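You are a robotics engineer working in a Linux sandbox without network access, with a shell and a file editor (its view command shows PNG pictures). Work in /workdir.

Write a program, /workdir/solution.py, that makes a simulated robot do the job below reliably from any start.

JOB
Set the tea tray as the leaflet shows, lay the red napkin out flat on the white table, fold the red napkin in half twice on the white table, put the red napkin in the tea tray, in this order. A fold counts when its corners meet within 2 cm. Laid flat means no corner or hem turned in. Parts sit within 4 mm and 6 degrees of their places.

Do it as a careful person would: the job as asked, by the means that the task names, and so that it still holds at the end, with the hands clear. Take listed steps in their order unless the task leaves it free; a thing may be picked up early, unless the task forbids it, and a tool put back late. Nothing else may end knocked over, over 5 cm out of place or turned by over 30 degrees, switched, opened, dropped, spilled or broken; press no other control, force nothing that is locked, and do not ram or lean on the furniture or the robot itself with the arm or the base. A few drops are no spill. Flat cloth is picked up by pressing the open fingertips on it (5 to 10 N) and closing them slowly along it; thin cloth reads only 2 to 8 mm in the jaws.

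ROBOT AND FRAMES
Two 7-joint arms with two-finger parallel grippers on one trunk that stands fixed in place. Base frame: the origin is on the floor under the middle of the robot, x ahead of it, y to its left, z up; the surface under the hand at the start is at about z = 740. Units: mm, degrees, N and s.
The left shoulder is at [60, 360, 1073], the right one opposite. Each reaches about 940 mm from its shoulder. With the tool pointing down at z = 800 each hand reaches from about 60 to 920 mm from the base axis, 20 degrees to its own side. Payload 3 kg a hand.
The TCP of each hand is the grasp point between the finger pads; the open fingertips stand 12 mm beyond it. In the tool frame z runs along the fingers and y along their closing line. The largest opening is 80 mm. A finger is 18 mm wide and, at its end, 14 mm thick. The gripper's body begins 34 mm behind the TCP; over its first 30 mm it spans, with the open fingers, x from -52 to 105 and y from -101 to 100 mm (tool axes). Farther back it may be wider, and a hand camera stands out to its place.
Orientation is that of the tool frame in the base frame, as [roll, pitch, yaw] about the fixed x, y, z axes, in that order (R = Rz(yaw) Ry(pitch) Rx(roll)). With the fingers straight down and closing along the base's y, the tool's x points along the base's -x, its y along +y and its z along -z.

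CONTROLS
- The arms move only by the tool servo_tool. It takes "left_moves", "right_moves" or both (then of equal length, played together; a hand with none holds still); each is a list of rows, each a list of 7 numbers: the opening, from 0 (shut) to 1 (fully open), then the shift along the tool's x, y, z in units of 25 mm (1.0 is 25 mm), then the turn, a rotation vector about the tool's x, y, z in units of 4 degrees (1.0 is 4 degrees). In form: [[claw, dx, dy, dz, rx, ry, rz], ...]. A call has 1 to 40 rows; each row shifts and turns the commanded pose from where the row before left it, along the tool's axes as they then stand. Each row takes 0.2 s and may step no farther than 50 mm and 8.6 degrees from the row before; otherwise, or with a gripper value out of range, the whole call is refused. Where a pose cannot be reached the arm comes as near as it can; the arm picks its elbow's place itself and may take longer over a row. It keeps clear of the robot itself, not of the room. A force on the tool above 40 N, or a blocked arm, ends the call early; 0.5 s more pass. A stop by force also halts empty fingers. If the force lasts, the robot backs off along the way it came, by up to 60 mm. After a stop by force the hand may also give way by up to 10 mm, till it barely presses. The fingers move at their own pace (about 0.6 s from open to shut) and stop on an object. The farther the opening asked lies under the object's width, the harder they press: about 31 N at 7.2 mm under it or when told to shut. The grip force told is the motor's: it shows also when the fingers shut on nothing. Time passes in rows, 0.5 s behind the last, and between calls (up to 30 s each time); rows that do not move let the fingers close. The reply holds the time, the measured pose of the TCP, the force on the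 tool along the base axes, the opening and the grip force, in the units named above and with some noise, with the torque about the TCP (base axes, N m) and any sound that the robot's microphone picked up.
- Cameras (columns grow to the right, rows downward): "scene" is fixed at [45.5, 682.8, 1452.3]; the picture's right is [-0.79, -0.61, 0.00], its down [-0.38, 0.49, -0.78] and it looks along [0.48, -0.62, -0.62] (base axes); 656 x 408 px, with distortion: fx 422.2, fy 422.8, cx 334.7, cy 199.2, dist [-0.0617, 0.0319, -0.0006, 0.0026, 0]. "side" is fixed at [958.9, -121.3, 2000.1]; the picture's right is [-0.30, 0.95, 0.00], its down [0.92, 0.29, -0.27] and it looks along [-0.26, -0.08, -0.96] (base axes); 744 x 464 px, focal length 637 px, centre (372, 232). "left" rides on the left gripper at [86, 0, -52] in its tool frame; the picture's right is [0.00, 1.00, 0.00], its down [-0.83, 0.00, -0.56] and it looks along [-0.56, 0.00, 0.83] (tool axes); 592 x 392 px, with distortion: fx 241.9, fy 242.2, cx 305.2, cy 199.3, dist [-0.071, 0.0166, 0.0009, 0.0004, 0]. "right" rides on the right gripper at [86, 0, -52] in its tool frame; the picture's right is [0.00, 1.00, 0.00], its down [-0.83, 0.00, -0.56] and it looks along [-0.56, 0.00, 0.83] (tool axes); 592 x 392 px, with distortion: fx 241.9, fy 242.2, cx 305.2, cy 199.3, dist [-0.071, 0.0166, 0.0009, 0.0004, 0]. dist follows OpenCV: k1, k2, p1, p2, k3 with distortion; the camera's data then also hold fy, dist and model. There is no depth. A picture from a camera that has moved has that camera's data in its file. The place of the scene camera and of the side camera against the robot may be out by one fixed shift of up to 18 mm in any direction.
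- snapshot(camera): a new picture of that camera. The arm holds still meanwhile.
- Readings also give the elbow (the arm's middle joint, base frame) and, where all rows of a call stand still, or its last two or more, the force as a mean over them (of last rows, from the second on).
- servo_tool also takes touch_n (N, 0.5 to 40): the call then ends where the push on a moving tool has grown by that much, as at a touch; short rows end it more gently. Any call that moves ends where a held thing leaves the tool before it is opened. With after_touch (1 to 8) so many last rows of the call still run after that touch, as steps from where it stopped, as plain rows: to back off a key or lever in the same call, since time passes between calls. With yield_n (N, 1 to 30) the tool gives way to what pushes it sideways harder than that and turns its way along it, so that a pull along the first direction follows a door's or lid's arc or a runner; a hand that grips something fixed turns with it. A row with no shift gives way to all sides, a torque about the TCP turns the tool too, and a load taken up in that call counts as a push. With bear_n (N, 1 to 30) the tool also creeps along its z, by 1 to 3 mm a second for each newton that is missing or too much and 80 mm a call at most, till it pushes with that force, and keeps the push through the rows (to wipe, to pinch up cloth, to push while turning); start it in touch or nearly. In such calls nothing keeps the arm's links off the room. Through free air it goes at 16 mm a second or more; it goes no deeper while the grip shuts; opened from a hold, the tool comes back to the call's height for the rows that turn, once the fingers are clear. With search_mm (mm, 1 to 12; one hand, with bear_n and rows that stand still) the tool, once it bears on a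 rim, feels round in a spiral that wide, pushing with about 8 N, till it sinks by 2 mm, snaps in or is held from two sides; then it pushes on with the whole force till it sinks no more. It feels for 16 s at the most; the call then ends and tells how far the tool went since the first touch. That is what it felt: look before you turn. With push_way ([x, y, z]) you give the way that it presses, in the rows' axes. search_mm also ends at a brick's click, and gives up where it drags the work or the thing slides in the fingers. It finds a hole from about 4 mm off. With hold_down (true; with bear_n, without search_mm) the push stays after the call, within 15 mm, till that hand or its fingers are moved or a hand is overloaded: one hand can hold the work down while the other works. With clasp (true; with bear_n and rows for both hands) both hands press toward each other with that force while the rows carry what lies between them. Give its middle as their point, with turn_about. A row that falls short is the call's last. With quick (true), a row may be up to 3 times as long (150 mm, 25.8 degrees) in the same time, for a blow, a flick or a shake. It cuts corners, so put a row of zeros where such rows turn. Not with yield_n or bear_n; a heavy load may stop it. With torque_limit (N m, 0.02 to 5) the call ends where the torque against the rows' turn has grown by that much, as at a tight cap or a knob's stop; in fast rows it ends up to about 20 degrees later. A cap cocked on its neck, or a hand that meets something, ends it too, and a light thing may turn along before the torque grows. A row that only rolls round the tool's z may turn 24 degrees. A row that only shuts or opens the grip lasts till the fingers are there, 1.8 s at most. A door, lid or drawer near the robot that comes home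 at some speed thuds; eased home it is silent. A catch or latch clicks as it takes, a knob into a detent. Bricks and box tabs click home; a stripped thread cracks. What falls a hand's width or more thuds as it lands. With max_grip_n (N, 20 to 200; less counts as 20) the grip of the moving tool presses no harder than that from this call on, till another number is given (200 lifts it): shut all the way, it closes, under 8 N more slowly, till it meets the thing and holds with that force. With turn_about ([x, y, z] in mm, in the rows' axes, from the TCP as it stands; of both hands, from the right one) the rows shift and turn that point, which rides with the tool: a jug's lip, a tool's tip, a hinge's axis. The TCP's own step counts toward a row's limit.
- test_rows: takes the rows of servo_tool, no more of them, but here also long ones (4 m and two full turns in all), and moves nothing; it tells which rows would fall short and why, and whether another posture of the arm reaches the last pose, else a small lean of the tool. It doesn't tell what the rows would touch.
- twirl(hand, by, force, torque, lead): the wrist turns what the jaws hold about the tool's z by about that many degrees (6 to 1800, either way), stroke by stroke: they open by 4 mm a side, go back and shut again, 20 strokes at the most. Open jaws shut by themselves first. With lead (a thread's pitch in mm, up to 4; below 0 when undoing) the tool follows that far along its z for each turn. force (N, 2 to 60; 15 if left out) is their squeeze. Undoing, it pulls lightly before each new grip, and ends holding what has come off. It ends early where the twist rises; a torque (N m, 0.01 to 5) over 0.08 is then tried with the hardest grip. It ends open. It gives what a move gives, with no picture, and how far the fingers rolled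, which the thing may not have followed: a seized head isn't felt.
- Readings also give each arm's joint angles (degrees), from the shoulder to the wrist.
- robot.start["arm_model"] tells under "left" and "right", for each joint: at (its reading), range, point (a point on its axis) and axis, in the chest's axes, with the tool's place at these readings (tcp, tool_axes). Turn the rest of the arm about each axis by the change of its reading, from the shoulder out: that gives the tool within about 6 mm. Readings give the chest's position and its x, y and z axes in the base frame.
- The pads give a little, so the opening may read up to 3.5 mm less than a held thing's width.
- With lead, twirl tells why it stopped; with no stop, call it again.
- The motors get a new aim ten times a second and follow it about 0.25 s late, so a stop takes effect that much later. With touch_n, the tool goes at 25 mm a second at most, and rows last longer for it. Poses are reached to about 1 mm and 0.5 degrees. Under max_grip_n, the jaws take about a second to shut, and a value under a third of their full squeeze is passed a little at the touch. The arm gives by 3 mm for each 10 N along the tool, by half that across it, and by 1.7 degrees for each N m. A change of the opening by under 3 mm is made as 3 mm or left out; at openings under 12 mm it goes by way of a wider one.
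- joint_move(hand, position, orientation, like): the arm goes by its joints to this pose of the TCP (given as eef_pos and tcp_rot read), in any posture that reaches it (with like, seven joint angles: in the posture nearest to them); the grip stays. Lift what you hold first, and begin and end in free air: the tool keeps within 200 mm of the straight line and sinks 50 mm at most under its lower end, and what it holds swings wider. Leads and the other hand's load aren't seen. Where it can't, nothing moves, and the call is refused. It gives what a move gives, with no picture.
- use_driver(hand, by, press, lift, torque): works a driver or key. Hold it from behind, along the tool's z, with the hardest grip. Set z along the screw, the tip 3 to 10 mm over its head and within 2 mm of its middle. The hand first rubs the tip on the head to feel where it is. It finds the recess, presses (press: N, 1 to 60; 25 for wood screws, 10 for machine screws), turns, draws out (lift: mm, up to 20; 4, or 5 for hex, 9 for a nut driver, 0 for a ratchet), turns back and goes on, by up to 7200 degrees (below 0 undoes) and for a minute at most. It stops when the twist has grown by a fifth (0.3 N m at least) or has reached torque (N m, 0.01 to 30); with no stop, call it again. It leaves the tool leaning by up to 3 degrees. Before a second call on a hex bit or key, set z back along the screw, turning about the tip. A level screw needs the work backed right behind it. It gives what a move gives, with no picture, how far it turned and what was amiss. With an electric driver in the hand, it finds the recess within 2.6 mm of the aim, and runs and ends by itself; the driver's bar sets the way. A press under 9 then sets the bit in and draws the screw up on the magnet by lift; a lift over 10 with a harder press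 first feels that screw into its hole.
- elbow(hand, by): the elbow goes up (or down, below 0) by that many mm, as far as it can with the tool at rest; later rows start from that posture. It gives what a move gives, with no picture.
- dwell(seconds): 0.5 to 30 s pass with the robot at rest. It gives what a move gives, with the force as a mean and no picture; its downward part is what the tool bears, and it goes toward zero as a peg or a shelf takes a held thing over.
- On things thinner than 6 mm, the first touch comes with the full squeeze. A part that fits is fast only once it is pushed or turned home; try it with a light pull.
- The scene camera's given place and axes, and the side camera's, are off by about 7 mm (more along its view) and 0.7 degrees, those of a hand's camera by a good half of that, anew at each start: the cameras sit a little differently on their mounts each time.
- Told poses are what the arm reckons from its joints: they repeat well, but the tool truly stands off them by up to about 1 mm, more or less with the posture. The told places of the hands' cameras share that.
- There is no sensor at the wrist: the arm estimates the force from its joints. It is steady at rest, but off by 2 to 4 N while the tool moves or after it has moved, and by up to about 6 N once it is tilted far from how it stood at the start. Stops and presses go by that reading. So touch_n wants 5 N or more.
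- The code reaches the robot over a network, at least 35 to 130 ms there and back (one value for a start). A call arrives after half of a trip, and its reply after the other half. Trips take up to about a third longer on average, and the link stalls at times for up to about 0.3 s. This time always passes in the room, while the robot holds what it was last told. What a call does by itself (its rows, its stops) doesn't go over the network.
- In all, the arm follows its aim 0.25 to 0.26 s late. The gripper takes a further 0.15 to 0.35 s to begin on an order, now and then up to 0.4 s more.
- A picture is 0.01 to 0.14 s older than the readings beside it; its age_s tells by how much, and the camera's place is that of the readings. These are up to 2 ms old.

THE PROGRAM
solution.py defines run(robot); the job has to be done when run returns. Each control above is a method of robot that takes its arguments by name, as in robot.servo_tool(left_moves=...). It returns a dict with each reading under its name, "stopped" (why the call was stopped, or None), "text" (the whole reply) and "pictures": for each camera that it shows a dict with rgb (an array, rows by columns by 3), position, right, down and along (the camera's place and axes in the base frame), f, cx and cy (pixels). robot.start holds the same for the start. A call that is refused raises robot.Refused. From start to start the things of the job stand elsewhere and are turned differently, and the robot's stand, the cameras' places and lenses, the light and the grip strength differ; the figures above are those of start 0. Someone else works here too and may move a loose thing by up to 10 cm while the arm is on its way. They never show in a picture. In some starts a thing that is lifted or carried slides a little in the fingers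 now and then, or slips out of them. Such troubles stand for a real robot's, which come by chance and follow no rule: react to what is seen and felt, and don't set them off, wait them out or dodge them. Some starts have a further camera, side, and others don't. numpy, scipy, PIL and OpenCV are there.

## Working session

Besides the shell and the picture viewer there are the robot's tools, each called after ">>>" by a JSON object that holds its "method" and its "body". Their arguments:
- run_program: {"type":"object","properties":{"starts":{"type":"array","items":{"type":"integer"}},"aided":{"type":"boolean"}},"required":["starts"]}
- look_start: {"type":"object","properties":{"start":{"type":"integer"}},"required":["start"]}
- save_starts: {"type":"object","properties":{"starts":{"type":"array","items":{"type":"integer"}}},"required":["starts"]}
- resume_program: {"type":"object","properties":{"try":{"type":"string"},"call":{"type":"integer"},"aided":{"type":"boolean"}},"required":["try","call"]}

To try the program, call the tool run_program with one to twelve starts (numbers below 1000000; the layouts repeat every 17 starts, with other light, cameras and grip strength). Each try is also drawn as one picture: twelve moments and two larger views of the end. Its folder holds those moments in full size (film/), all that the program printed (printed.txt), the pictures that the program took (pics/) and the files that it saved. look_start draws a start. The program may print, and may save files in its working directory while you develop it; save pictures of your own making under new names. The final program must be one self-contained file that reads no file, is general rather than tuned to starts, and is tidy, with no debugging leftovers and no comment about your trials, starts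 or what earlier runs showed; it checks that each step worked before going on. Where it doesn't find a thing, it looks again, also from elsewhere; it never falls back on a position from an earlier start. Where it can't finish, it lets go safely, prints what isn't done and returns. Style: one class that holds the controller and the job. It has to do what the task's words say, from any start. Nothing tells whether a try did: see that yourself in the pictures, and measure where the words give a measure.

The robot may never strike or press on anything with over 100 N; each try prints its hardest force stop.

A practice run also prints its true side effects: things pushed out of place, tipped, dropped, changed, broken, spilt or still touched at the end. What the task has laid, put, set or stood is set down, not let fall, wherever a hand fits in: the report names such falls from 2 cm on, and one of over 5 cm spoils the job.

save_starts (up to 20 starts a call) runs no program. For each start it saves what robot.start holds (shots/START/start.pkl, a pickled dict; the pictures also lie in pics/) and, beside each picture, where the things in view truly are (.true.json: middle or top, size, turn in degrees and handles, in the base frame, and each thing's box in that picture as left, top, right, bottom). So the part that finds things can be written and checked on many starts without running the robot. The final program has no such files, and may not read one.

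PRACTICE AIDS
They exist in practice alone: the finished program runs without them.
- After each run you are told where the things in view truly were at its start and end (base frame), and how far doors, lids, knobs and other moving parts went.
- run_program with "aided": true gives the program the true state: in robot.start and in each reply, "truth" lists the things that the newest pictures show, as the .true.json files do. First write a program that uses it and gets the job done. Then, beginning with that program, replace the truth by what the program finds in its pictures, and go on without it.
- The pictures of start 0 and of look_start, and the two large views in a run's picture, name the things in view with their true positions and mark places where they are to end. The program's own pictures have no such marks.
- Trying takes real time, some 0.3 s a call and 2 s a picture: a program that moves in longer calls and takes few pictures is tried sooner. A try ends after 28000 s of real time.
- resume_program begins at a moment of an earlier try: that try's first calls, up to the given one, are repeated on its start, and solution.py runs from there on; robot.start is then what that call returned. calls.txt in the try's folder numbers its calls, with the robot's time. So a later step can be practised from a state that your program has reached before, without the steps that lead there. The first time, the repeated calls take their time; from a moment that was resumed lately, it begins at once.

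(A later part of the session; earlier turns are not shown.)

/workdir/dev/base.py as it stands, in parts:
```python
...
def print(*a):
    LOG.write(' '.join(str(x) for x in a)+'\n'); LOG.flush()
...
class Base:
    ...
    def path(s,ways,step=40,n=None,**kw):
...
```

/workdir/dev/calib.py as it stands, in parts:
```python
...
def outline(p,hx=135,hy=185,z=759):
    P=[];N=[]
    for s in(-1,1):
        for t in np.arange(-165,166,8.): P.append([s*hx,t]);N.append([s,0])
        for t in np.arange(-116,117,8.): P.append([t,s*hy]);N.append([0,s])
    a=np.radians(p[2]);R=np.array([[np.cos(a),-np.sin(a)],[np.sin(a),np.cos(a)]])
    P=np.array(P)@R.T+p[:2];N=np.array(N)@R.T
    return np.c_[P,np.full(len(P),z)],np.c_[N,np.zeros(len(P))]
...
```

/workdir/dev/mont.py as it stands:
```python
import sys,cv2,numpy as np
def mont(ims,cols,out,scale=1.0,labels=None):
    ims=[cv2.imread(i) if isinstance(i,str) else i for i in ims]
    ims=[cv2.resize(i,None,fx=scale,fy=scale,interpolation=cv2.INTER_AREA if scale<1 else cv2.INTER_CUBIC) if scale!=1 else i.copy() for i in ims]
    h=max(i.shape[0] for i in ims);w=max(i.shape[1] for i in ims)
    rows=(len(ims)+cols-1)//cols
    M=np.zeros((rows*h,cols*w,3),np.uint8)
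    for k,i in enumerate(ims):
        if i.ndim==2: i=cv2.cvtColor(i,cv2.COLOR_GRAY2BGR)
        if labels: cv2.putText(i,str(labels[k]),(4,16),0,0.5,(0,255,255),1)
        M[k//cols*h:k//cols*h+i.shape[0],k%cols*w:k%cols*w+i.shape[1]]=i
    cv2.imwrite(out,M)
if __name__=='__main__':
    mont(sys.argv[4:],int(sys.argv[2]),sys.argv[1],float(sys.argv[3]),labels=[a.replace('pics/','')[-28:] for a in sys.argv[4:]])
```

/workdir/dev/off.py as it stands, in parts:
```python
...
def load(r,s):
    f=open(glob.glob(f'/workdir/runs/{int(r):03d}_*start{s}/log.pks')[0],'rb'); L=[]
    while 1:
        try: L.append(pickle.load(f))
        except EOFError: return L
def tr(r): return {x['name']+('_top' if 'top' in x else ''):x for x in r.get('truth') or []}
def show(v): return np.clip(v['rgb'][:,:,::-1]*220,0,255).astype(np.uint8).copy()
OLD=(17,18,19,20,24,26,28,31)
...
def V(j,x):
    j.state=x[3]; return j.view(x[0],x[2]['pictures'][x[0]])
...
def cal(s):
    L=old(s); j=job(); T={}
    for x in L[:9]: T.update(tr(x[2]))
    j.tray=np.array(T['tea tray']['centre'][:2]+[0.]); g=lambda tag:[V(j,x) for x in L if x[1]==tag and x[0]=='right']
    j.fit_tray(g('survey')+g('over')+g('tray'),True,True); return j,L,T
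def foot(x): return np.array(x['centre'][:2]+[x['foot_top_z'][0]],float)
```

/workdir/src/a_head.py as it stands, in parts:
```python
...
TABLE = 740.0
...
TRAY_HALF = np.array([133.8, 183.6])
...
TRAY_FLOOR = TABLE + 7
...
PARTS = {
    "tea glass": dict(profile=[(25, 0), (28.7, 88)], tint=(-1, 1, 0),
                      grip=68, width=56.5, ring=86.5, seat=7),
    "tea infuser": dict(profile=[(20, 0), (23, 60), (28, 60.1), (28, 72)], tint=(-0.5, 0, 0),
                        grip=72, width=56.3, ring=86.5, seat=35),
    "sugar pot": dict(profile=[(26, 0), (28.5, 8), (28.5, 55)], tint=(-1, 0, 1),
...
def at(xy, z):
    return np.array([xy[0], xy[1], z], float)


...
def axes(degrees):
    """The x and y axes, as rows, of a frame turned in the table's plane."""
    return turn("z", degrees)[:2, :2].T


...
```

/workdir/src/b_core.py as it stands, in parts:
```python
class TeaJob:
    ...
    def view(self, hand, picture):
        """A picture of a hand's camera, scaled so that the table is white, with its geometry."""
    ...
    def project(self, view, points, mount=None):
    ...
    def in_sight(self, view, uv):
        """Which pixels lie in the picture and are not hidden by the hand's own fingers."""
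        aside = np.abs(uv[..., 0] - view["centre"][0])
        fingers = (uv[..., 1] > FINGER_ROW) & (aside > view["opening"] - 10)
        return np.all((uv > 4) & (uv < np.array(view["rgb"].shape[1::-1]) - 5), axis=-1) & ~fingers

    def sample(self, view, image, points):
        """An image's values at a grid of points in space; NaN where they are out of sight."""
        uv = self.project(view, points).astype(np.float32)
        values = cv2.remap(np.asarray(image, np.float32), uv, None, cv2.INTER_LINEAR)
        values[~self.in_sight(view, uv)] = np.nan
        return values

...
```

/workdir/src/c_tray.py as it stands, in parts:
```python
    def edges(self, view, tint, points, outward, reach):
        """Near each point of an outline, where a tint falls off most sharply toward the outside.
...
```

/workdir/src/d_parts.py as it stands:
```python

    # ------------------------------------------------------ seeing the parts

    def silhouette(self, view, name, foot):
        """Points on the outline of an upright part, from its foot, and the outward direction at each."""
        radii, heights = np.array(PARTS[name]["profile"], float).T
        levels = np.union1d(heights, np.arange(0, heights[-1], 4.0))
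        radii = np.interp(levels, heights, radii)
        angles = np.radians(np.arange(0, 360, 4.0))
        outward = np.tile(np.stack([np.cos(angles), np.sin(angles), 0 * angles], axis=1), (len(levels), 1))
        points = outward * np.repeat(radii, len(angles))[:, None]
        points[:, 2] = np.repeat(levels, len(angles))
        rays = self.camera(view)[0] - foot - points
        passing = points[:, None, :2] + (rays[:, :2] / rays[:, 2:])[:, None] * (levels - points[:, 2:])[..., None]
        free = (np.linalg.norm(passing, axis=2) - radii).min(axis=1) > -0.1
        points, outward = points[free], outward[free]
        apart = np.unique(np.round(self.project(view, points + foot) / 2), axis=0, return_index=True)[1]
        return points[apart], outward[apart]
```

View /workdir/v/a.png

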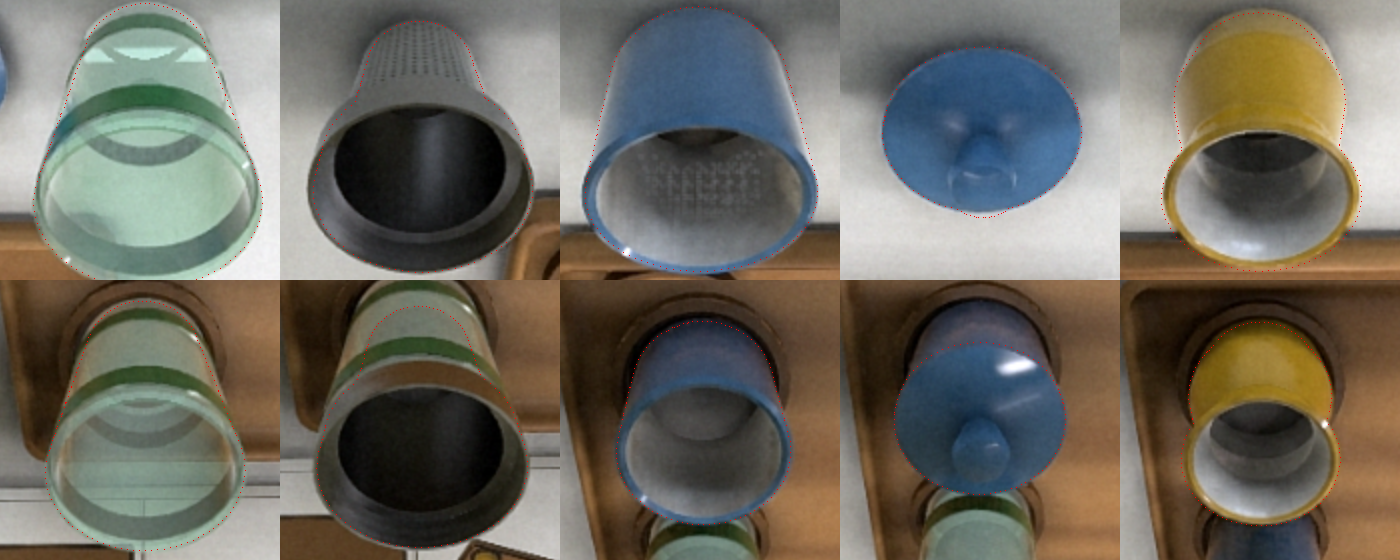

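```bash
cd /workdir; cat >> src/d_parts.py <<'E'

    def likeness(self, view, name):
        """How well each pixel matches a part's colour, from 0 to 1."""
        warm, yellow = view["warm"], view["yellow"]
        if name == "tea glass":
            score = (yellow - warm - 0.05) / 0.12 * (warm < 0.08) * (yellow > 0)
        elif name == "tea infuser":
            score = (0.6 - view["rgb"].mean(axis=2)) / 0.3 * (np.abs(warm) < 0.15) * (np.abs(yellow - 0.1) < 0.25)
        elif name == "milk jug":
            score = (yellow - 1.8 * warm) / 0.1 * (warm > 0.06)
        else:
            score = (-warm - yellow - 0.1) / 0.2
        return np.clip(score, 0, 1).astype(np.float32)

    def spot_part(self, view, name, around, reach, z):
        """The foot within reach of a place at which the part's colour best fills its outline."""
        colour, (top_radius, height) = self.likeness(view, name), PARTS[name]["profile"][-1]
        shifts = np.stack(np.meshgrid(*[np.arange(-18, 19, 3.0)] * 2, [0.0]), axis=-1).reshape(-1, 1, 3)
        span = np.arange(-39 * (reach // 39), reach + 1, 39.0)
        best = (0.0, None)
        for cell in np.stack(np.meshgrid(around[0] + span, around[1] + span, [z]), axis=-1).reshape(-1, 3):
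            if not self.on_table(cell):
                continue
            if np.nansum(self.sample(view, colour, cell + 2 * shifts + [0, 0, height / 2]) > 0.5) < 3:
                continue
            points, outward = self.silhouette(view, name, cell)
            mouth = outward * top_radius * 0.6 + [0, 0, height]

            def mean(offsets, unseen):
                return np.nan_to_num(self.sample(view, colour, cell + shifts + offsets), nan=unseen).mean(axis=1)

            wall, beside, inside = mean(points - 1.7 * outward, 0), mean(points + 3.5 * outward, 0.2), mean(mouth, 0.3)
            if name in ("sugar pot", "milk jug"):
                score = wall - beside - 0.6 * inside
            else:
                score = (wall + inside) / 2 - beside
            if score.max() > best[0]:
                best = (score.max(), cell + shifts[score.argmax(), 0])
        return best

    def on_table(self, point):
        return (self.near_edge < point[0] < self.tray[0] + TRAY_HALF[0] + 10
                and self.tray[1] - 450 < point[1] < self.tray[1] + 620)

    def fit_part(self, view, name, foot, rise=False):
        """Fit an upright part's outline to the picture; gives its foot and the share that fits."""
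        fit = np.append(foot, 0.0)
        for reach in (6, 3, 2):
            points, outward = self.silhouette(view, name, fit[:3])
            pixels, across, sharpness = self.edges(view, PARTS[name]["tint"], fit[:3] + points, outward, reach)
            weight = np.clip(sharpness / 0.03, 0, 1)

            def misses(values):
                uv = self.project(view, values[:3] + points + values[3] * outward)
                return np.append(np.sum((uv - pixels) * across, axis=1) * weight,
                                 [(values[2] - foot[2]) * (0.02 if rise else 100), values[3] * 1.5])

            fit = least_squares(misses, fit, loss="cauchy", f_scale=reach / 4).x
        shown = self.in_sight(view, self.project(view, fit[:3] + points))
        return fit[:3], np.sum((np.abs(misses(fit)[:-2]) < weight) & (weight > 0.3)) / max(shown.sum(), len(shown) / 2)
E
cat > dev/t4.py <<'E'
import sys,time; sys.path.insert(0,'/workdir/dev')
from off import *
np.set_printoptions(precision=1)
S={}
for s in OLD:
    j,L,T=cal(s); j.near_edge=j.tray[0]-275; off=np.append(j.tray[:2]-T['tea tray']['centre'][:2],0)
    for x in L:
        k,_,n=x[1].partition(' ')
        if x[0]!='right': continue
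        for n in ([n] if k in('hover','done','at','above') else PARTS if k in('over','survey') else []):
            if n not in tr(x[2]): continue
            v=V(j,x); f=foot(tr(x[2])[n])+off; t0=time.time()
            if k in('over','survey','hover'): sc,g=j.spot_part(v,n,j.tray[:2]-[100,0] if k!='hover' else f[:2]+[11,7],400 if k!='hover' else 130,740)
            else: sc,g=1,f+[2,-2,0]
            if g is None: print(s,x[1],n,'none'); continue
            h,q=j.fit_part(v,n,g,k=='above'); S.setdefault((n,k),[]).append([sc,q,*(h-f),time.time()-t0])
            if np.linalg.norm(h-f)>3.5: print(s,x[1],n,'sc %.2f q %.2f'%(sc,q),g-f,h-f,j.project(v,f).round())
for k in sorted(S):
    a=np.array(S[k]); a=a[np.linalg.norm(a[:,2:5],axis=1)<6]
    if len(a): print(k,len(a),'/',len(S[k]),'sc %.2f %.2f q %.2f %.2f'%(a[:,0].min(),np.median(a[:,0]),a[:,1].min(),np.median(a[:,1])),'mean',a[:,2:5].mean(0),'sd',a[:,2:5].std(0),'t %.1f'%a[:,5].mean())
E
python3 dev/t4.py
```

```text
17 over tea infuser sc 0.32 q 0.16 [-15.  71.   0.] [-15.2  68.2  -0. ] [ 42. 196.]
17 over tea glass sc 0.52 q 0.39 [  1. -82.   0.] [ -7.  -81.1  -0. ] [550. 141.]
17 at tea glass tea glass sc 1.00 q 0.30 [ 2. -2.  0.] [ 6. -1. -0.] [310. 205.]
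17 above tea glass tea glass sc 1.00 q 0.39 [ 2. -2.  0.] [-1.4 -0.8  3.4] [311. 204.]
17 hover tea infuser tea infuser sc 0.43 q 0.07 [11.  1.  0.] [10.5 -0.1 -0. ] [245.  32.]
17 above tea infuser tea infuser sc 1.00 q 0.18 [ 2. -2.  0.] [-4.2 -3.8  2.7] [310. 201.]
17 above sugar pot sugar pot sc 1.00 q 0.44 [ 2. -2.  0.] [3.8 1.1 0.5] [310. 220.]
17 above sugar pot lid sugar pot lid sc 1.00 q 0.31 [ 2. -2.  0.] [-3.4 -1.4  5.1] [313. 242.]
18 over sugar pot sc 0.13 q 0.42 [-18. 295.   0.] [-18.  297.1   0. ] [ -7. 137.]
18 over tea glass sc 0.39 q 0.00 [ -54. -551.    0.] [ -54.8 -551.8    0. ] [586. 116.]
18 at tea glass tea glass sc 1.00 q 0.23 [ 2. -2.  0.] [ 5.  -0.2 -0. ] [309. 195.]
18 at sugar pot sugar pot sc 1.00 q 0.59 [ 2. -2.  0.] [4.9 0.6 0. ] [308. 213.]
18 above sugar pot lid sugar pot lid sc 1.00 q 0.08 [ 2. -2.  0.] [-4.  -0.1  6.6] [308. 232.]
19 over tea infuser sc 0.26 q 0.05 [-78. 393.   0.] [-79.4 392.    0. ] [ 44. 141.]
19 over tea glass sc 0.48 q 0.03 [  8. -93.   0.] [  8.5 -96.4  -0. ] [563. 121.]
19 at tea glass tea glass sc 1.00 q 0.48 [ 2. -2.  0.] [ 5.2 -0.5  0. ] [307. 208.]
19 at sugar pot sugar pot sc 1.00 q 0.44 [ 2. -2.  0.] [ 6.2 -0.9  0. ] [307. 228.]
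19 above milk jug milk jug sc 1.00 q 0.30 [ 2. -2.  0.] [ 2.8 -0.5 -8. ] [307. 223.]
20 over tea infuser sc 0.31 q 0.61 [-35. 194.   0.] [-30.4 189.7  -0. ] [ 37. 167.]
20 over tea glass sc 0.40 q 0.02 [ 144. -614.    0.] [ 142.1 -617.2   -0. ] [594. 100.]
20 at sugar pot sugar pot sc 1.00 q 0.55 [ 2. -2.  0.] [ 7.2 -0.4  0. ] [302. 222.]
20 above sugar pot lid sugar pot lid sc 1.00 q 0.03 [ 2. -2.  0.] [10.8  1.3 -8.1] [302. 260.]
24 survey tea glass sc 0.59 q 0.55 [ 10. -16.   0.] [  7.4 -15.5  -0. ] [518.  59.]
24 over tea infuser sc 0.37 q 0.59 [-84. 216.   0.] [-80.7 211.9  -0. ] [ 24. 203.]
24 over tea glass sc 0.35 q 0.00 [ 106. -610.    0.] [ 104.1 -608.6    0. ] [578. 135.]
24 above tea glass tea glass sc 1.00 q 0.43 [ 2. -2.  0.] [-1.3 -1.2  3.1] [304. 205.]
24 above tea infuser tea infuser sc 1.00 q 0.19 [ 2. -2.  0.] [ 5.6  0.7 -2.2] [303. 200.]
24 above sugar pot lid sugar pot lid sc 1.00 q 0.04 [ 2. -2.  0.] [-8.1  0.7  9.1] [303. 245.]
26 over tea glass sc 0.52 q 0.16 [  6. -79.   0.] [  6.4 -84.3  -0. ] [550. 128.]
26 over tea infuser sc 0.43 q 0.22 [4. 9. 0.] [ 1.1  5.5 -0. ] [343. 119.]
26 at tea glass tea glass sc 1.00 q 0.37 [ 2. -2.  0.] [ 4.9 -0.2 -0. ] [306. 209.]
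28 survey tea infuser sc 0.49 q 0.30 [-20. 127.   0.] [-11.4 126.3  -0. ] [225. 153.]
28 over tea infuser sc 0.36 q 0.61 [ 7. 13.  0.] [3.  4.6 0. ] [ 64. 141.]
28 over tea glass sc 0.37 q 0.04 [ -79. -490.    0.] [ -79.6 -489.3    0. ] [575. 139.]
28 at tea glass tea glass sc 1.00 q 0.36 [ 2. -2.  0.] [ 3.8 -0.9 -0. ] [302. 203.]
28 at sugar pot sugar pot sc 1.00 q 0.33 [ 2. -2.  0.] [ 4.9 -0.8  0. ] [302. 222.]
28 above sugar pot lid sugar pot lid sc 1.00 q 0.06 [ 2. -2.  0.] [-5.   0.6  5.5] [298. 252.]
31 survey tea infuser sc 0.53 q 0.88 [ 24. 131.   0.] [ 27.4 131.5  -0. ] [219. 138.]
31 over tea infuser sc 0.33 q 0.59 [ 24. 149.   0.] [ 28.9 144.2  -0. ] [ 54. 119.]
31 over tea glass sc 0.37 q 0.00 [ 100. -611.    0.] [  98.6 -610.     0. ] [576. 141.]
31 at tea glass tea glass sc 1.00 q 0.35 [ 2. -2.  0.] [ 4.5 -0.2 -0. ] [309. 199.]
31 at sugar pot sugar pot sc 1.00 q 0.34 [ 2. -2.  0.] [ 4.7 -0.4  0. ] [308. 217.]
('milk jug', 'above') 7 / 8 sc 1.00 1.00 q 0.29 0.48 mean [-0.6  0.1  0.2] sd [0.6 0.3 0.5] t 0.0
('milk jug', 'at') 8 / 8 sc 1.00 1.00 q 0.35 0.48 mean [-1.2  0.3  0. ] sd [0.3 0.3 0. ] t 0.0
('milk jug', 'done') 8 / 8 sc 1.00 1.00 q 0.79 0.84 mean [-0.7  0.2  0. ] sd [0.5 0.4 0. ] t 0.0
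('milk jug', 'hover') 8 / 8 sc 0.62 0.80 q 0.73 0.74 mean [-0.3  0.2  0. ] sd [0.3 0.3 0. ] t 0.1
('milk jug', 'over') 16 / 16 sc 0.39 0.61 q 0.79 0.87 mean [ 0.6 -0.1  0. ] sd [0.4 0.7 0. ] t 0.1
('milk jug', 'survey') 8 / 8 sc 0.31 0.52 q 0.89 0.95 mean [ 0.5  0.  -0. ] sd [0.3 0.4 0. ] t 0.1
('sugar pot', 'above') 8 / 8 sc 1.00 1.00 q 0.38 0.47 mean [1.7 0.4 0.7] sd [1.6 0.5 0.7] t 0.0
('sugar pot', 'at') 6 / 8 sc 1.00 1.00 q 0.33 0.50 mean [3.1 0.1 0. ] sd [1.8 0.7 0. ] t 0.0
('sugar pot', 'done') 8 / 8 sc 1.00 1.00 q 0.57 0.68 mean [-0.1  0.3  0. ] sd [0.6 0.4 0. ] t 0.0
('sugar pot', 'hover') 8 / 8 sc 0.54 0.75 q 0.65 0.69 mean [0.7 0.4 0. ] sd [0.3 0.3 0. ] t 0.1
('sugar pot', 'over') 15 / 16 sc 0.24 0.68 q 0.71 0.81 mean [ 0.6 -0.   0. ] sd [0.7 0.7 0. ] t 0.1
('sugar pot', 'survey') 8 / 8 sc 0.22 0.61 q 0.63 0.84 mean [ 0.6 -0.4  0. ] sd [0.7 1.  0. ] t 0.1
('sugar pot lid', 'above') 3 / 8 sc 1.00 1.00 q 0.47 0.64 mean [0.5 0.2 1. ] sd [0.2 0.2 1.1] t 0.0
('sugar pot lid', 'at') 8 / 8 sc 1.00 1.00 q 0.32 0.53 mean [0.6 0.3 0. ] sd [1.5 0.6 0. ] t 0.0
('sugar pot lid', 'done') 8 / 8 sc 1.00 1.00 q 0.81 0.93 mean [ 1.   0.3 -0. ] sd [0.6 0.2 0. ] t 0.0
('sugar pot lid', 'hover') 9 / 9 sc 0.92 0.98 q 0.77 0.94 mean [ 1.1  0.3 -0. ] sd [0.7 0.6 0. ] t 0.1
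('sugar pot lid', 'over') 16 / 16 sc 0.94 0.96 q 0.91 1.00 mean [ 0.4  0.5 -0. ] sd [0.5 1.1 0. ] t 0.1
('sugar pot lid', 'survey') 8 / 8 sc 0.91 0.95 q 1.00 1.00 mean [ 0.2  0.3 -0. ] sd [0.4 0.8 0. ] t 0.1
('tea glass', 'above') 8 / 8 sc 1.00 1.00 q 0.39 0.42 mean [-0.5 -0.7  1. ] sd [0.9 0.4 1.9] t 0.0
('tea glass', 'at') 7 / 8 sc 1.00 1.00 q 0.23 0.37 mean [ 3.3 -0.6 -0. ] sd [2.2 0.4 0. ] t 0.0
('tea glass', 'done') 8 / 8 sc 1.00 1.00 q 0.50 0.57 mean [ 0.3  0.3 -0. ] sd [0.5 0.4 0. ] t 0.0
('tea glass', 'hover') 8 / 8 sc 0.87 0.92 q 0.46 0.57 mean [0.3 0.4 0. ] sd [0.4 0.5 0. ] t 0.1
('tea glass', 'over') 8 / 16 sc 0.81 0.89 q 0.69 0.75 mean [ 0.6 -0.2  0. ] sd [0.4 0.6 0. ] t 0.1
('tea glass', 'survey') 7 / 8 sc 0.65 0.88 q 0.62 0.82 mean [ 0.1 -0.1 -0. ] sd [0.5 0.6 0. ] t 0.2
('tea infuser', 'above') 6 / 8 sc 1.00 1.00 q 0.39 0.59 mean [ 1.2  0.3 -0.2] sd [0.6 0.4 0.5] t 0.0
('tea infuser', 'at') 8 / 8 sc 1.00 1.00 q 0.53 0.58 mean [ 0.7 -0.3  0. ] sd [0.6 0.4 0. ] t 0.0
('tea infuser', 'done') 8 / 8 sc 1.00 1.00 q 0.48 0.54 mean [0.6 0.3 0. ] sd [0.5 0.3 0. ] t 0.0
('tea infuser', 'hover') 9 / 10 sc 0.54 0.57 q 0.46 0.56 mean [ 0.3 -0.2  0. ] sd [0.4 0.5 0. ] t 0.2
('tea infuser', 'over') 11 / 16 sc 0.36 0.51 q 0.22 0.67 mean [1.1 0.8 0. ] sd [0.9 2.1 0. ] t 0.3
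('tea infuser', 'survey') 6 / 8 sc 0.55 0.66 q 0.59 0.64 mean [ 0.3 -0.3  0. ] sd [0.9 0.2 0. ] t 0.2
```

```bash
cd /workdir; python3 - <<'E'
import sys; sys.path.insert(0,'/workdir/dev')
from off import *
import json
Y={}
for s in range(17):
    T={}
    for f in glob.glob(f'shots/{s}/**/*.true.json',recursive=True):
        d=json.load(open(f))
        for x in (d if isinstance(d,list) else d.get('things',d.get('truth'))): T[x['name']]=x
    for n in PARTS: Y.setdefault(n,[]).append(T[n]['yaw'] if n in T else None)
for n in Y: print(n,Y[n])
print(T['milk jug'],T['sugar pot'])
ims=[]
for s in (19,24,31):
    j,L,T=cal(s)
    for x in L:
        if x[1] in('hover milk jug','at milk jug','final') or (x[1]=='over' and len(ims)%4==0):
            v=V(j,x); f=foot(tr(x[2])['milk jug']); c=j.project(v,f+[0,0,45]); k=np.linalg.norm(v['place']-f-[0,0,45])/242*.4
            M=np.float32([[k*242/np.linalg.norm(v['place']-f-[0,0,45])*0+1/k*0,0,0],[0,0,0]])
            z=np.linalg.norm(v['place']-f-[0,0,45])/242*2.6
            ims.append(cv2.warpAffine(show(v),np.float32([[z,0,150-z*c[0]],[0,z,150-z*c[1]]]),(300,300),flags=cv2.INTER_CUBIC))
mont(ims,4,'v/a.png',1,['']*len(ims))
E
```

```text
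tea glass [-82.0, 56.0, 72.0, -146.0, 69.0, -137.0, 124.0, -125.0, 114.0, -93.0, -104.0, 149.0, 87.0, 166.0, -71.0, 110.0, 94.0]
tea infuser [-148.0, 124.0, -97.0, 27.0, -179.0, -153.0, 53.0, 170.0, 146.0, 177.0, 56.0, 76.0, -30.0, -164.0, 50.0, -104.0, -29.0]
sugar pot [-134.0, -118.0, -91.0, 103.0, -135.0, -169.0, 29.0, 89.0, 94.0, -51.0, 2.0, 86.0, 45.0, 90.0, -4.0, 53.0, 115.0]
sugar pot lid [75.0, -137.0, 86.0, -78.0, 163.0, -41.0, 105.0, -133.0, 77.0, 80.0, 53.0, 60.0, 109.0, 93.0, 179.0, 69.0, 47.0]
milk jug [91.0, 156.0, -67.0, 112.0, 27.0, 153.0, 101.0, 97.0, -90.0, 167.0, -174.0, -178.0, 96.0, 91.0, -2.0, 98.0, -86.0]
{'name': 'milk jug', 'centre': [382.0, -188.0, 774.0], 'size': [57.0, 56.0, 69.0], 'yaw': -86.0, 'tilt': 0, 'foot_top_z': [740.0, 809.0]} {'name': 'sugar pot', 'centre': [425.0, -294.0, 768.0], 'size': [58.0, 57.0, 55.0], 'yaw': 115.0, 'tilt': 0, 'foot_top_z': [740.0, 795.0]}
```

View /workdir/v/a.png

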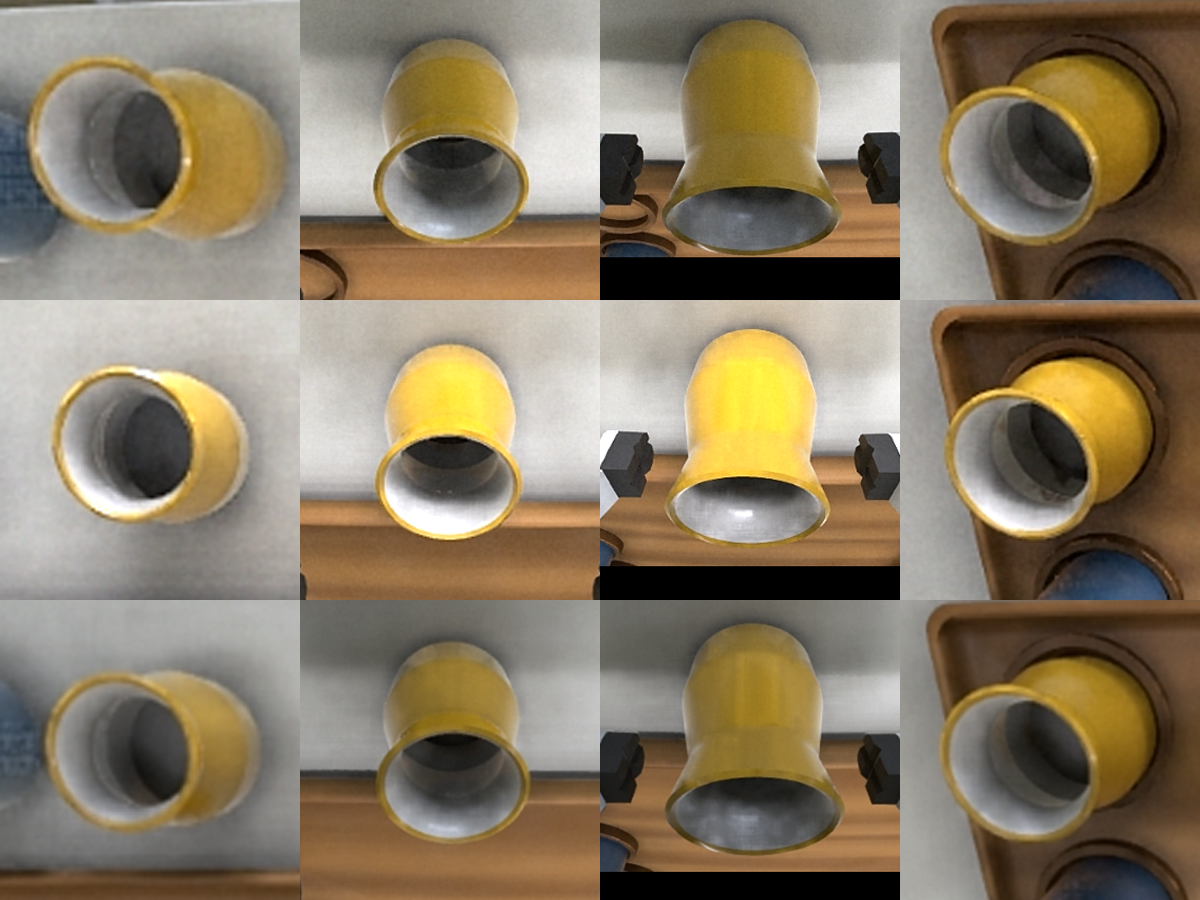

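```bash
cd /workdir; python3 - <<'E'
s=open('src/d_parts.py').read()
i=s.index('    def likeness'); k=s.index('    def fit_part')
s=s[:i]+'''    def likeness(self, view, name):
        """How well each pixel matches a part's colour: 1 fully, 0 not, -1 like a rival part."""
        warm, yellow = view["warm"], view["yellow"]
        blue = np.clip((-warm - yellow - 0.1) / 0.2, 0, 1)
        ochre = np.clip((yellow - 1.8 * warm) / 0.1, 0, 1) * (warm > 0.06) * (yellow > 0.2)
        if name == "tea glass":
            return np.clip((yellow - warm - 0.05) / 0.12, 0, 1) * (warm < 0.08) * (yellow > 0)
        if name == "tea infuser":
            grey = (np.abs(warm) < 0.15) & (np.abs(yellow - 0.1) < 0.25)
            light = view["rgb"].mean(axis=2)
            return np.clip((0.6 - light) / 0.35, 0, 1) * grey - np.maximum(blue, ochre) * (light > 0.2)
        return ochre if name == "milk jug" else blue

    def ground(self, point):
        """Height of the surface at a place, or None off the table's open part."""
        local = axes(self.tray[2]) @ (point[:2] - self.tray[:2])
        if point[0] < self.near_edge or local[0] > TRAY_HALF[0] + 10 or point[1] < self.wall:
            return None
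        return TRAY_FLOOR if np.all(np.abs(local) < TRAY_HALF) else TABLE

    def spot_part(self, view, name, around, reach):
        """Scores and feet of the places within reach at which the part's colour fills its outline best."""
        colour, (top_radius, height) = self.likeness(view, name), PARTS[name]["profile"][-1]
        shifts = np.stack(np.meshgrid(*[np.arange(-18, 19, 3.0)] * 2, [0.0]), axis=-1).reshape(-1, 1, 3)
        span = np.arange(-39 * (reach // 39), reach + 1, 39.0)
        spots = []
        for place in np.stack(np.meshgrid(around[0] + span, around[1] + span), axis=-1).reshape(-1, 2):
            if self.ground(place) is None:
                continue
            cell = at(place, self.ground(place))
            if np.sum(self.sample(view, colour, cell + 2 * shifts + [0, 0, height / 2]) > 0.5) < 3:
                continue
            points, outward = self.silhouette(view, name, cell)
            wall, beside, mouth = (
                self.sample(view, colour, cell + shifts + offsets)
                for offsets in (points - 1.7 * outward, points + 3.5 * outward,
                                outward * top_radius * 0.6 + [0, 0, height]))
            wall, mouth = np.nan_to_num(wall).mean(axis=1), np.nan_to_num(mouth, nan=0.3).mean(axis=1)
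            score = wall - 0.6 * mouth if name in ("sugar pot", "milk jug") else (wall + mouth) / 2
            score = score - np.nan_to_num(beside, nan=0.2).clip(0, 1).mean(axis=1)
            spots.append((score.max(), cell + shifts[score.argmax(), 0]))
        return sorted(spots, key=lambda spot: -spot[0])[:3]

'''+s[k:]
s=s.replace("def fit_part(self, view, name, foot, rise=False):","def fit_part(self, view, name, foot):")
i=s.index('        fit = np.append(foot, 0.0)')
s=s[:i]+'''        fit = np.append(foot[:2], 0.0)
        for reach in (6, 3, 2):
            points, outward = self.silhouette(view, name, at(fit, foot[2]))
            pixels, across, sharpness = self.edges(
                view, PARTS[name]["tint"], at(fit, foot[2]) + points, outward, reach)
            weight = np.clip(sharpness / 0.03, 0, 1)

            def misses(values):
                uv = self.project(view, at(values, foot[2]) + points + values[2] * outward)
                return np.append(np.sum((uv - pixels) * across, axis=1) * weight, 1.5 * values[2])

            fit = least_squares(misses, fit, loss="cauchy", f_scale=reach / 4).x
        fitting = (np.abs(misses(fit)[:-1]) < weight) & (weight > 0.3)
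        shown = self.in_sight(view, pixels).sum()
        return at(fit, foot[2]), fitting.sum() / max(shown, 0.7 * len(points))

    def find_part(self, views, name, around, reach):
        """The foot of a part that stands upright within reach of a place, or None."""
        best, found = 0.17, None
        for view in views:
            for score, foot in self.spot_part(view, name, around, reach):
                if score > best:
                    foot, share = self.fit_part(view, name, foot)
                    if share > 0.35 and score * share > best:
                        best, found = score * share, foot
        self.dbg = best
        return found
'''
open('src/d_parts.py','w').write(s)
E
cat > dev/t4.py <<'E'
import sys,time; sys.path.insert(0,'/workdir/dev')
from off import *
np.set_printoptions(precision=1)
S={}; N={}
for s in OLD:
    j,L,T=cal(s); j.near_edge=j.tray[0]-275; j.wall=j.tray[1]-454; off=np.append(j.tray[:2]-T['tea tray']['centre'][:2],0); T={}
    for x in L:
        k,_,n0=x[1].partition(' '); T.update(tr(x[2]))
        if x[0]!='right' or k not in('hover','over','survey'): continue
        v=V(j,x)
        for n in PARTS:
            if n not in T: continue
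            f=foot(T[n])+off; t0=time.time()
            if f[2]>750: continue
            h=j.find_part([v],n,j.tray[:2]-[100,0] if k!='hover' else f[:2]+[11,7],400 if k!='hover' else 130); kk=k if n!=n0 else 'own'
            vis=j.in_sight(v,j.project(v,f+[[0,0,0],[0,25,70],[0,-25,70],[-25,0,70],[25,0,70]])).all()
            if h is None:
                if vis: print(s,x[1],n,'none',j.project(v,f).round())
            elif np.linalg.norm(h-f)>4: print(s,x[1],n,'WRONG %.2f'%j.dbg,h-f,j.project(v,f).round(),vis)
            else: S.setdefault((n,kk),[]).append([j.dbg,*(h-f)])
for k in sorted(S):
    a=np.array(S[k]); print(k,len(a),'val %.2f %.2f'%(a[:,0].min(),np.median(a[:,0])),'mean',a[:,1:3].mean(0),'sd',a[:,1:3].std(0))
E
python3 dev/t4.py
```

```text
17 over tea glass WRONG 0.20 [ -7.  -81.1   0. ] [550. 141.] False
17 hover sugar pot tea glass WRONG 0.17 [18.8  1.1  0. ] [313. 328.] True
19 over tea infuser WRONG 0.33 [-12.9 108.8   0. ] [235. 134.] True
24 hover sugar pot tea glass WRONG 0.17 [19.1 -2.9  0. ] [288. 323.] True
26 over tea infuser none [343. 119.]
26 hover tea infuser sugar pot lid WRONG 0.58 [1.2 4.  0. ] [524. 208.] False
28 survey tea infuser none [225. 153.]
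28 over tea infuser WRONG 0.22 [3.  4.6 0. ] [ 64. 141.] False
31 survey tea infuser WRONG 0.30 [ 27.4 131.5   0. ] [219. 138.] True
31 hover sugar pot tea glass WRONG 0.21 [-7.4  1.2  0. ] [273. 325.] True
('milk jug', 'hover') 12 val 0.19 0.31 mean [0.1 0.3] sd [0.6 1. ]
('milk jug', 'over') 16 val 0.32 0.52 mean [ 0.6 -0.1] sd [0.4 0.7]
('milk jug', 'own') 8 val 0.44 0.58 mean [-0.3  0.2] sd [0.3 0.3]
('milk jug', 'survey') 8 val 0.27 0.47 mean [0.5 0.1] sd [0.3 0.5]
('sugar pot', 'hover') 5 val 0.23 0.43 mean [0.7 0.4] sd [0.5 0.8]
('sugar pot', 'over') 15 val 0.18 0.53 mean [ 0.6 -0. ] sd [0.7 0.7]
('sugar pot', 'own') 8 val 0.35 0.53 mean [0.7 0.4] sd [0.3 0.3]
('sugar pot', 'survey') 7 val 0.39 0.44 mean [ 0.6 -0.2] sd [0.7 0.9]
('sugar pot lid', 'hover') 8 val 0.47 0.96 mean [ 1.  -0.3] sd [0.4 0.9]
('sugar pot lid', 'over') 16 val 0.87 0.96 mean [0.4 0.5] sd [0.5 1.1]
('sugar pot lid', 'own') 9 val 0.70 0.92 mean [1.1 0.3] sd [0.7 0.6]
('sugar pot lid', 'survey') 8 val 0.91 0.95 mean [0.2 0.3] sd [0.4 0.8]
('tea glass', 'over') 8 val 0.57 0.66 mean [ 0.6 -0.2] sd [0.4 0.6]
('tea glass', 'own') 8 val 0.41 0.51 mean [0.3 0.4] sd [0.4 0.5]
('tea glass', 'survey') 8 val 0.43 0.69 mean [ 0.2 -0. ] sd [0.6 0.6]
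('tea infuser', 'over') 8 val 0.24 0.35 mean [ 1.1 -0.2] sd [0.6 0.4]
('tea infuser', 'own') 10 val 0.22 0.32 mean [ 0.3 -0.2] sd [0.4 0.5]
('tea infuser', 'survey') 6 val 0.29 0.39 mean [ 0.3 -0.3] sd [0.9 0.2]
```

```bash
cd /workdir; cat > dev/t2.py <<'E'
import sys,time; sys.path.insert(0,'/workdir/dev')
from off import *
ims=[];im2=[]
for s,tag,k in((19,'over',1),(26,'over',1),(28,'survey',0),(31,'survey',0),(17,'survey',0)):
    j,L,T=cal(s); j.near_edge=j.tray[0]-275; j.wall=j.tray[1]-454
    v=[V(j,x) for x in L if x[1]==tag and x[0]=='right'][k]; f=foot(T['tea infuser']); c=j.project(v,f+[0,0,40]).astype(int)
    cr=lambda im:cv2.resize(im[c[1]-45:c[1]+45,c[0]-50:c[0]+140],None,fx=3,fy=3,interpolation=cv2.INTER_CUBIC)
    ims.append(cr(show(v))); ims.append(cr(cv2.cvtColor(np.uint8(127+127*j.likeness(v,'tea infuser')),cv2.COLOR_GRAY2BGR)))
    print(s,[(round(float(a),2),(b-f)[:2],round(float(j.fit_part(v,'tea infuser',b)[1]),2)) for a,b in j.spot_part(v,'tea infuser',j.tray[:2]-[100,0],400)], 'mouth',np.percentile(j.sample(v,v['rgb'].mean(2),(f+[0,0,72]+np.c_[np.random.uniform(-15,15,(200,2)),np.zeros(200)])[None]),[10,50,90])*100)
mont(ims,2,'v/a.png',.8,['']*10)
E
python3 dev/t2.py
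```

```text
19 [(0.47, array([0.1, 0.1]), 0.69), (0.4, array([-2.9,  0.1]), 0.69), (0.33, array([-11.9, 105.1]), 1.0)] mouth [21.3 26.4 58.7]
26 [(0.38, array([4.8, 8.2]), 0.22), (0.21, array([ 127.8, -300.8]), 0.02), (0.19, array([-52.2,  65.2]), 0.18)] mouth [23.5 33.8 55.4]
28 [(0.32, array([-21.2, 124.4]), 0.52), (0.28, array([-0.2,  1.4]), 0.49), (0.26, array([  2.8, -10.6]), 0.61)] mouth [26.8 33.  81.1]
31 [(0.4, array([-0.5,  2.1]), 0.59), (0.38, array([-0.5, -0.9]), 0.58), (0.34, array([ 20.5, 134.1]), 0.88)] mouth [23.1 30.4 51.6]
17 [(0.59, array([-0.4,  2.2]), 0.68), (0.35, array([-6.4,  5.2]), 0.67), (0.3, array([-3.4, 14.2]), 0.28)] mouth [13.4 17.  26.6]
```

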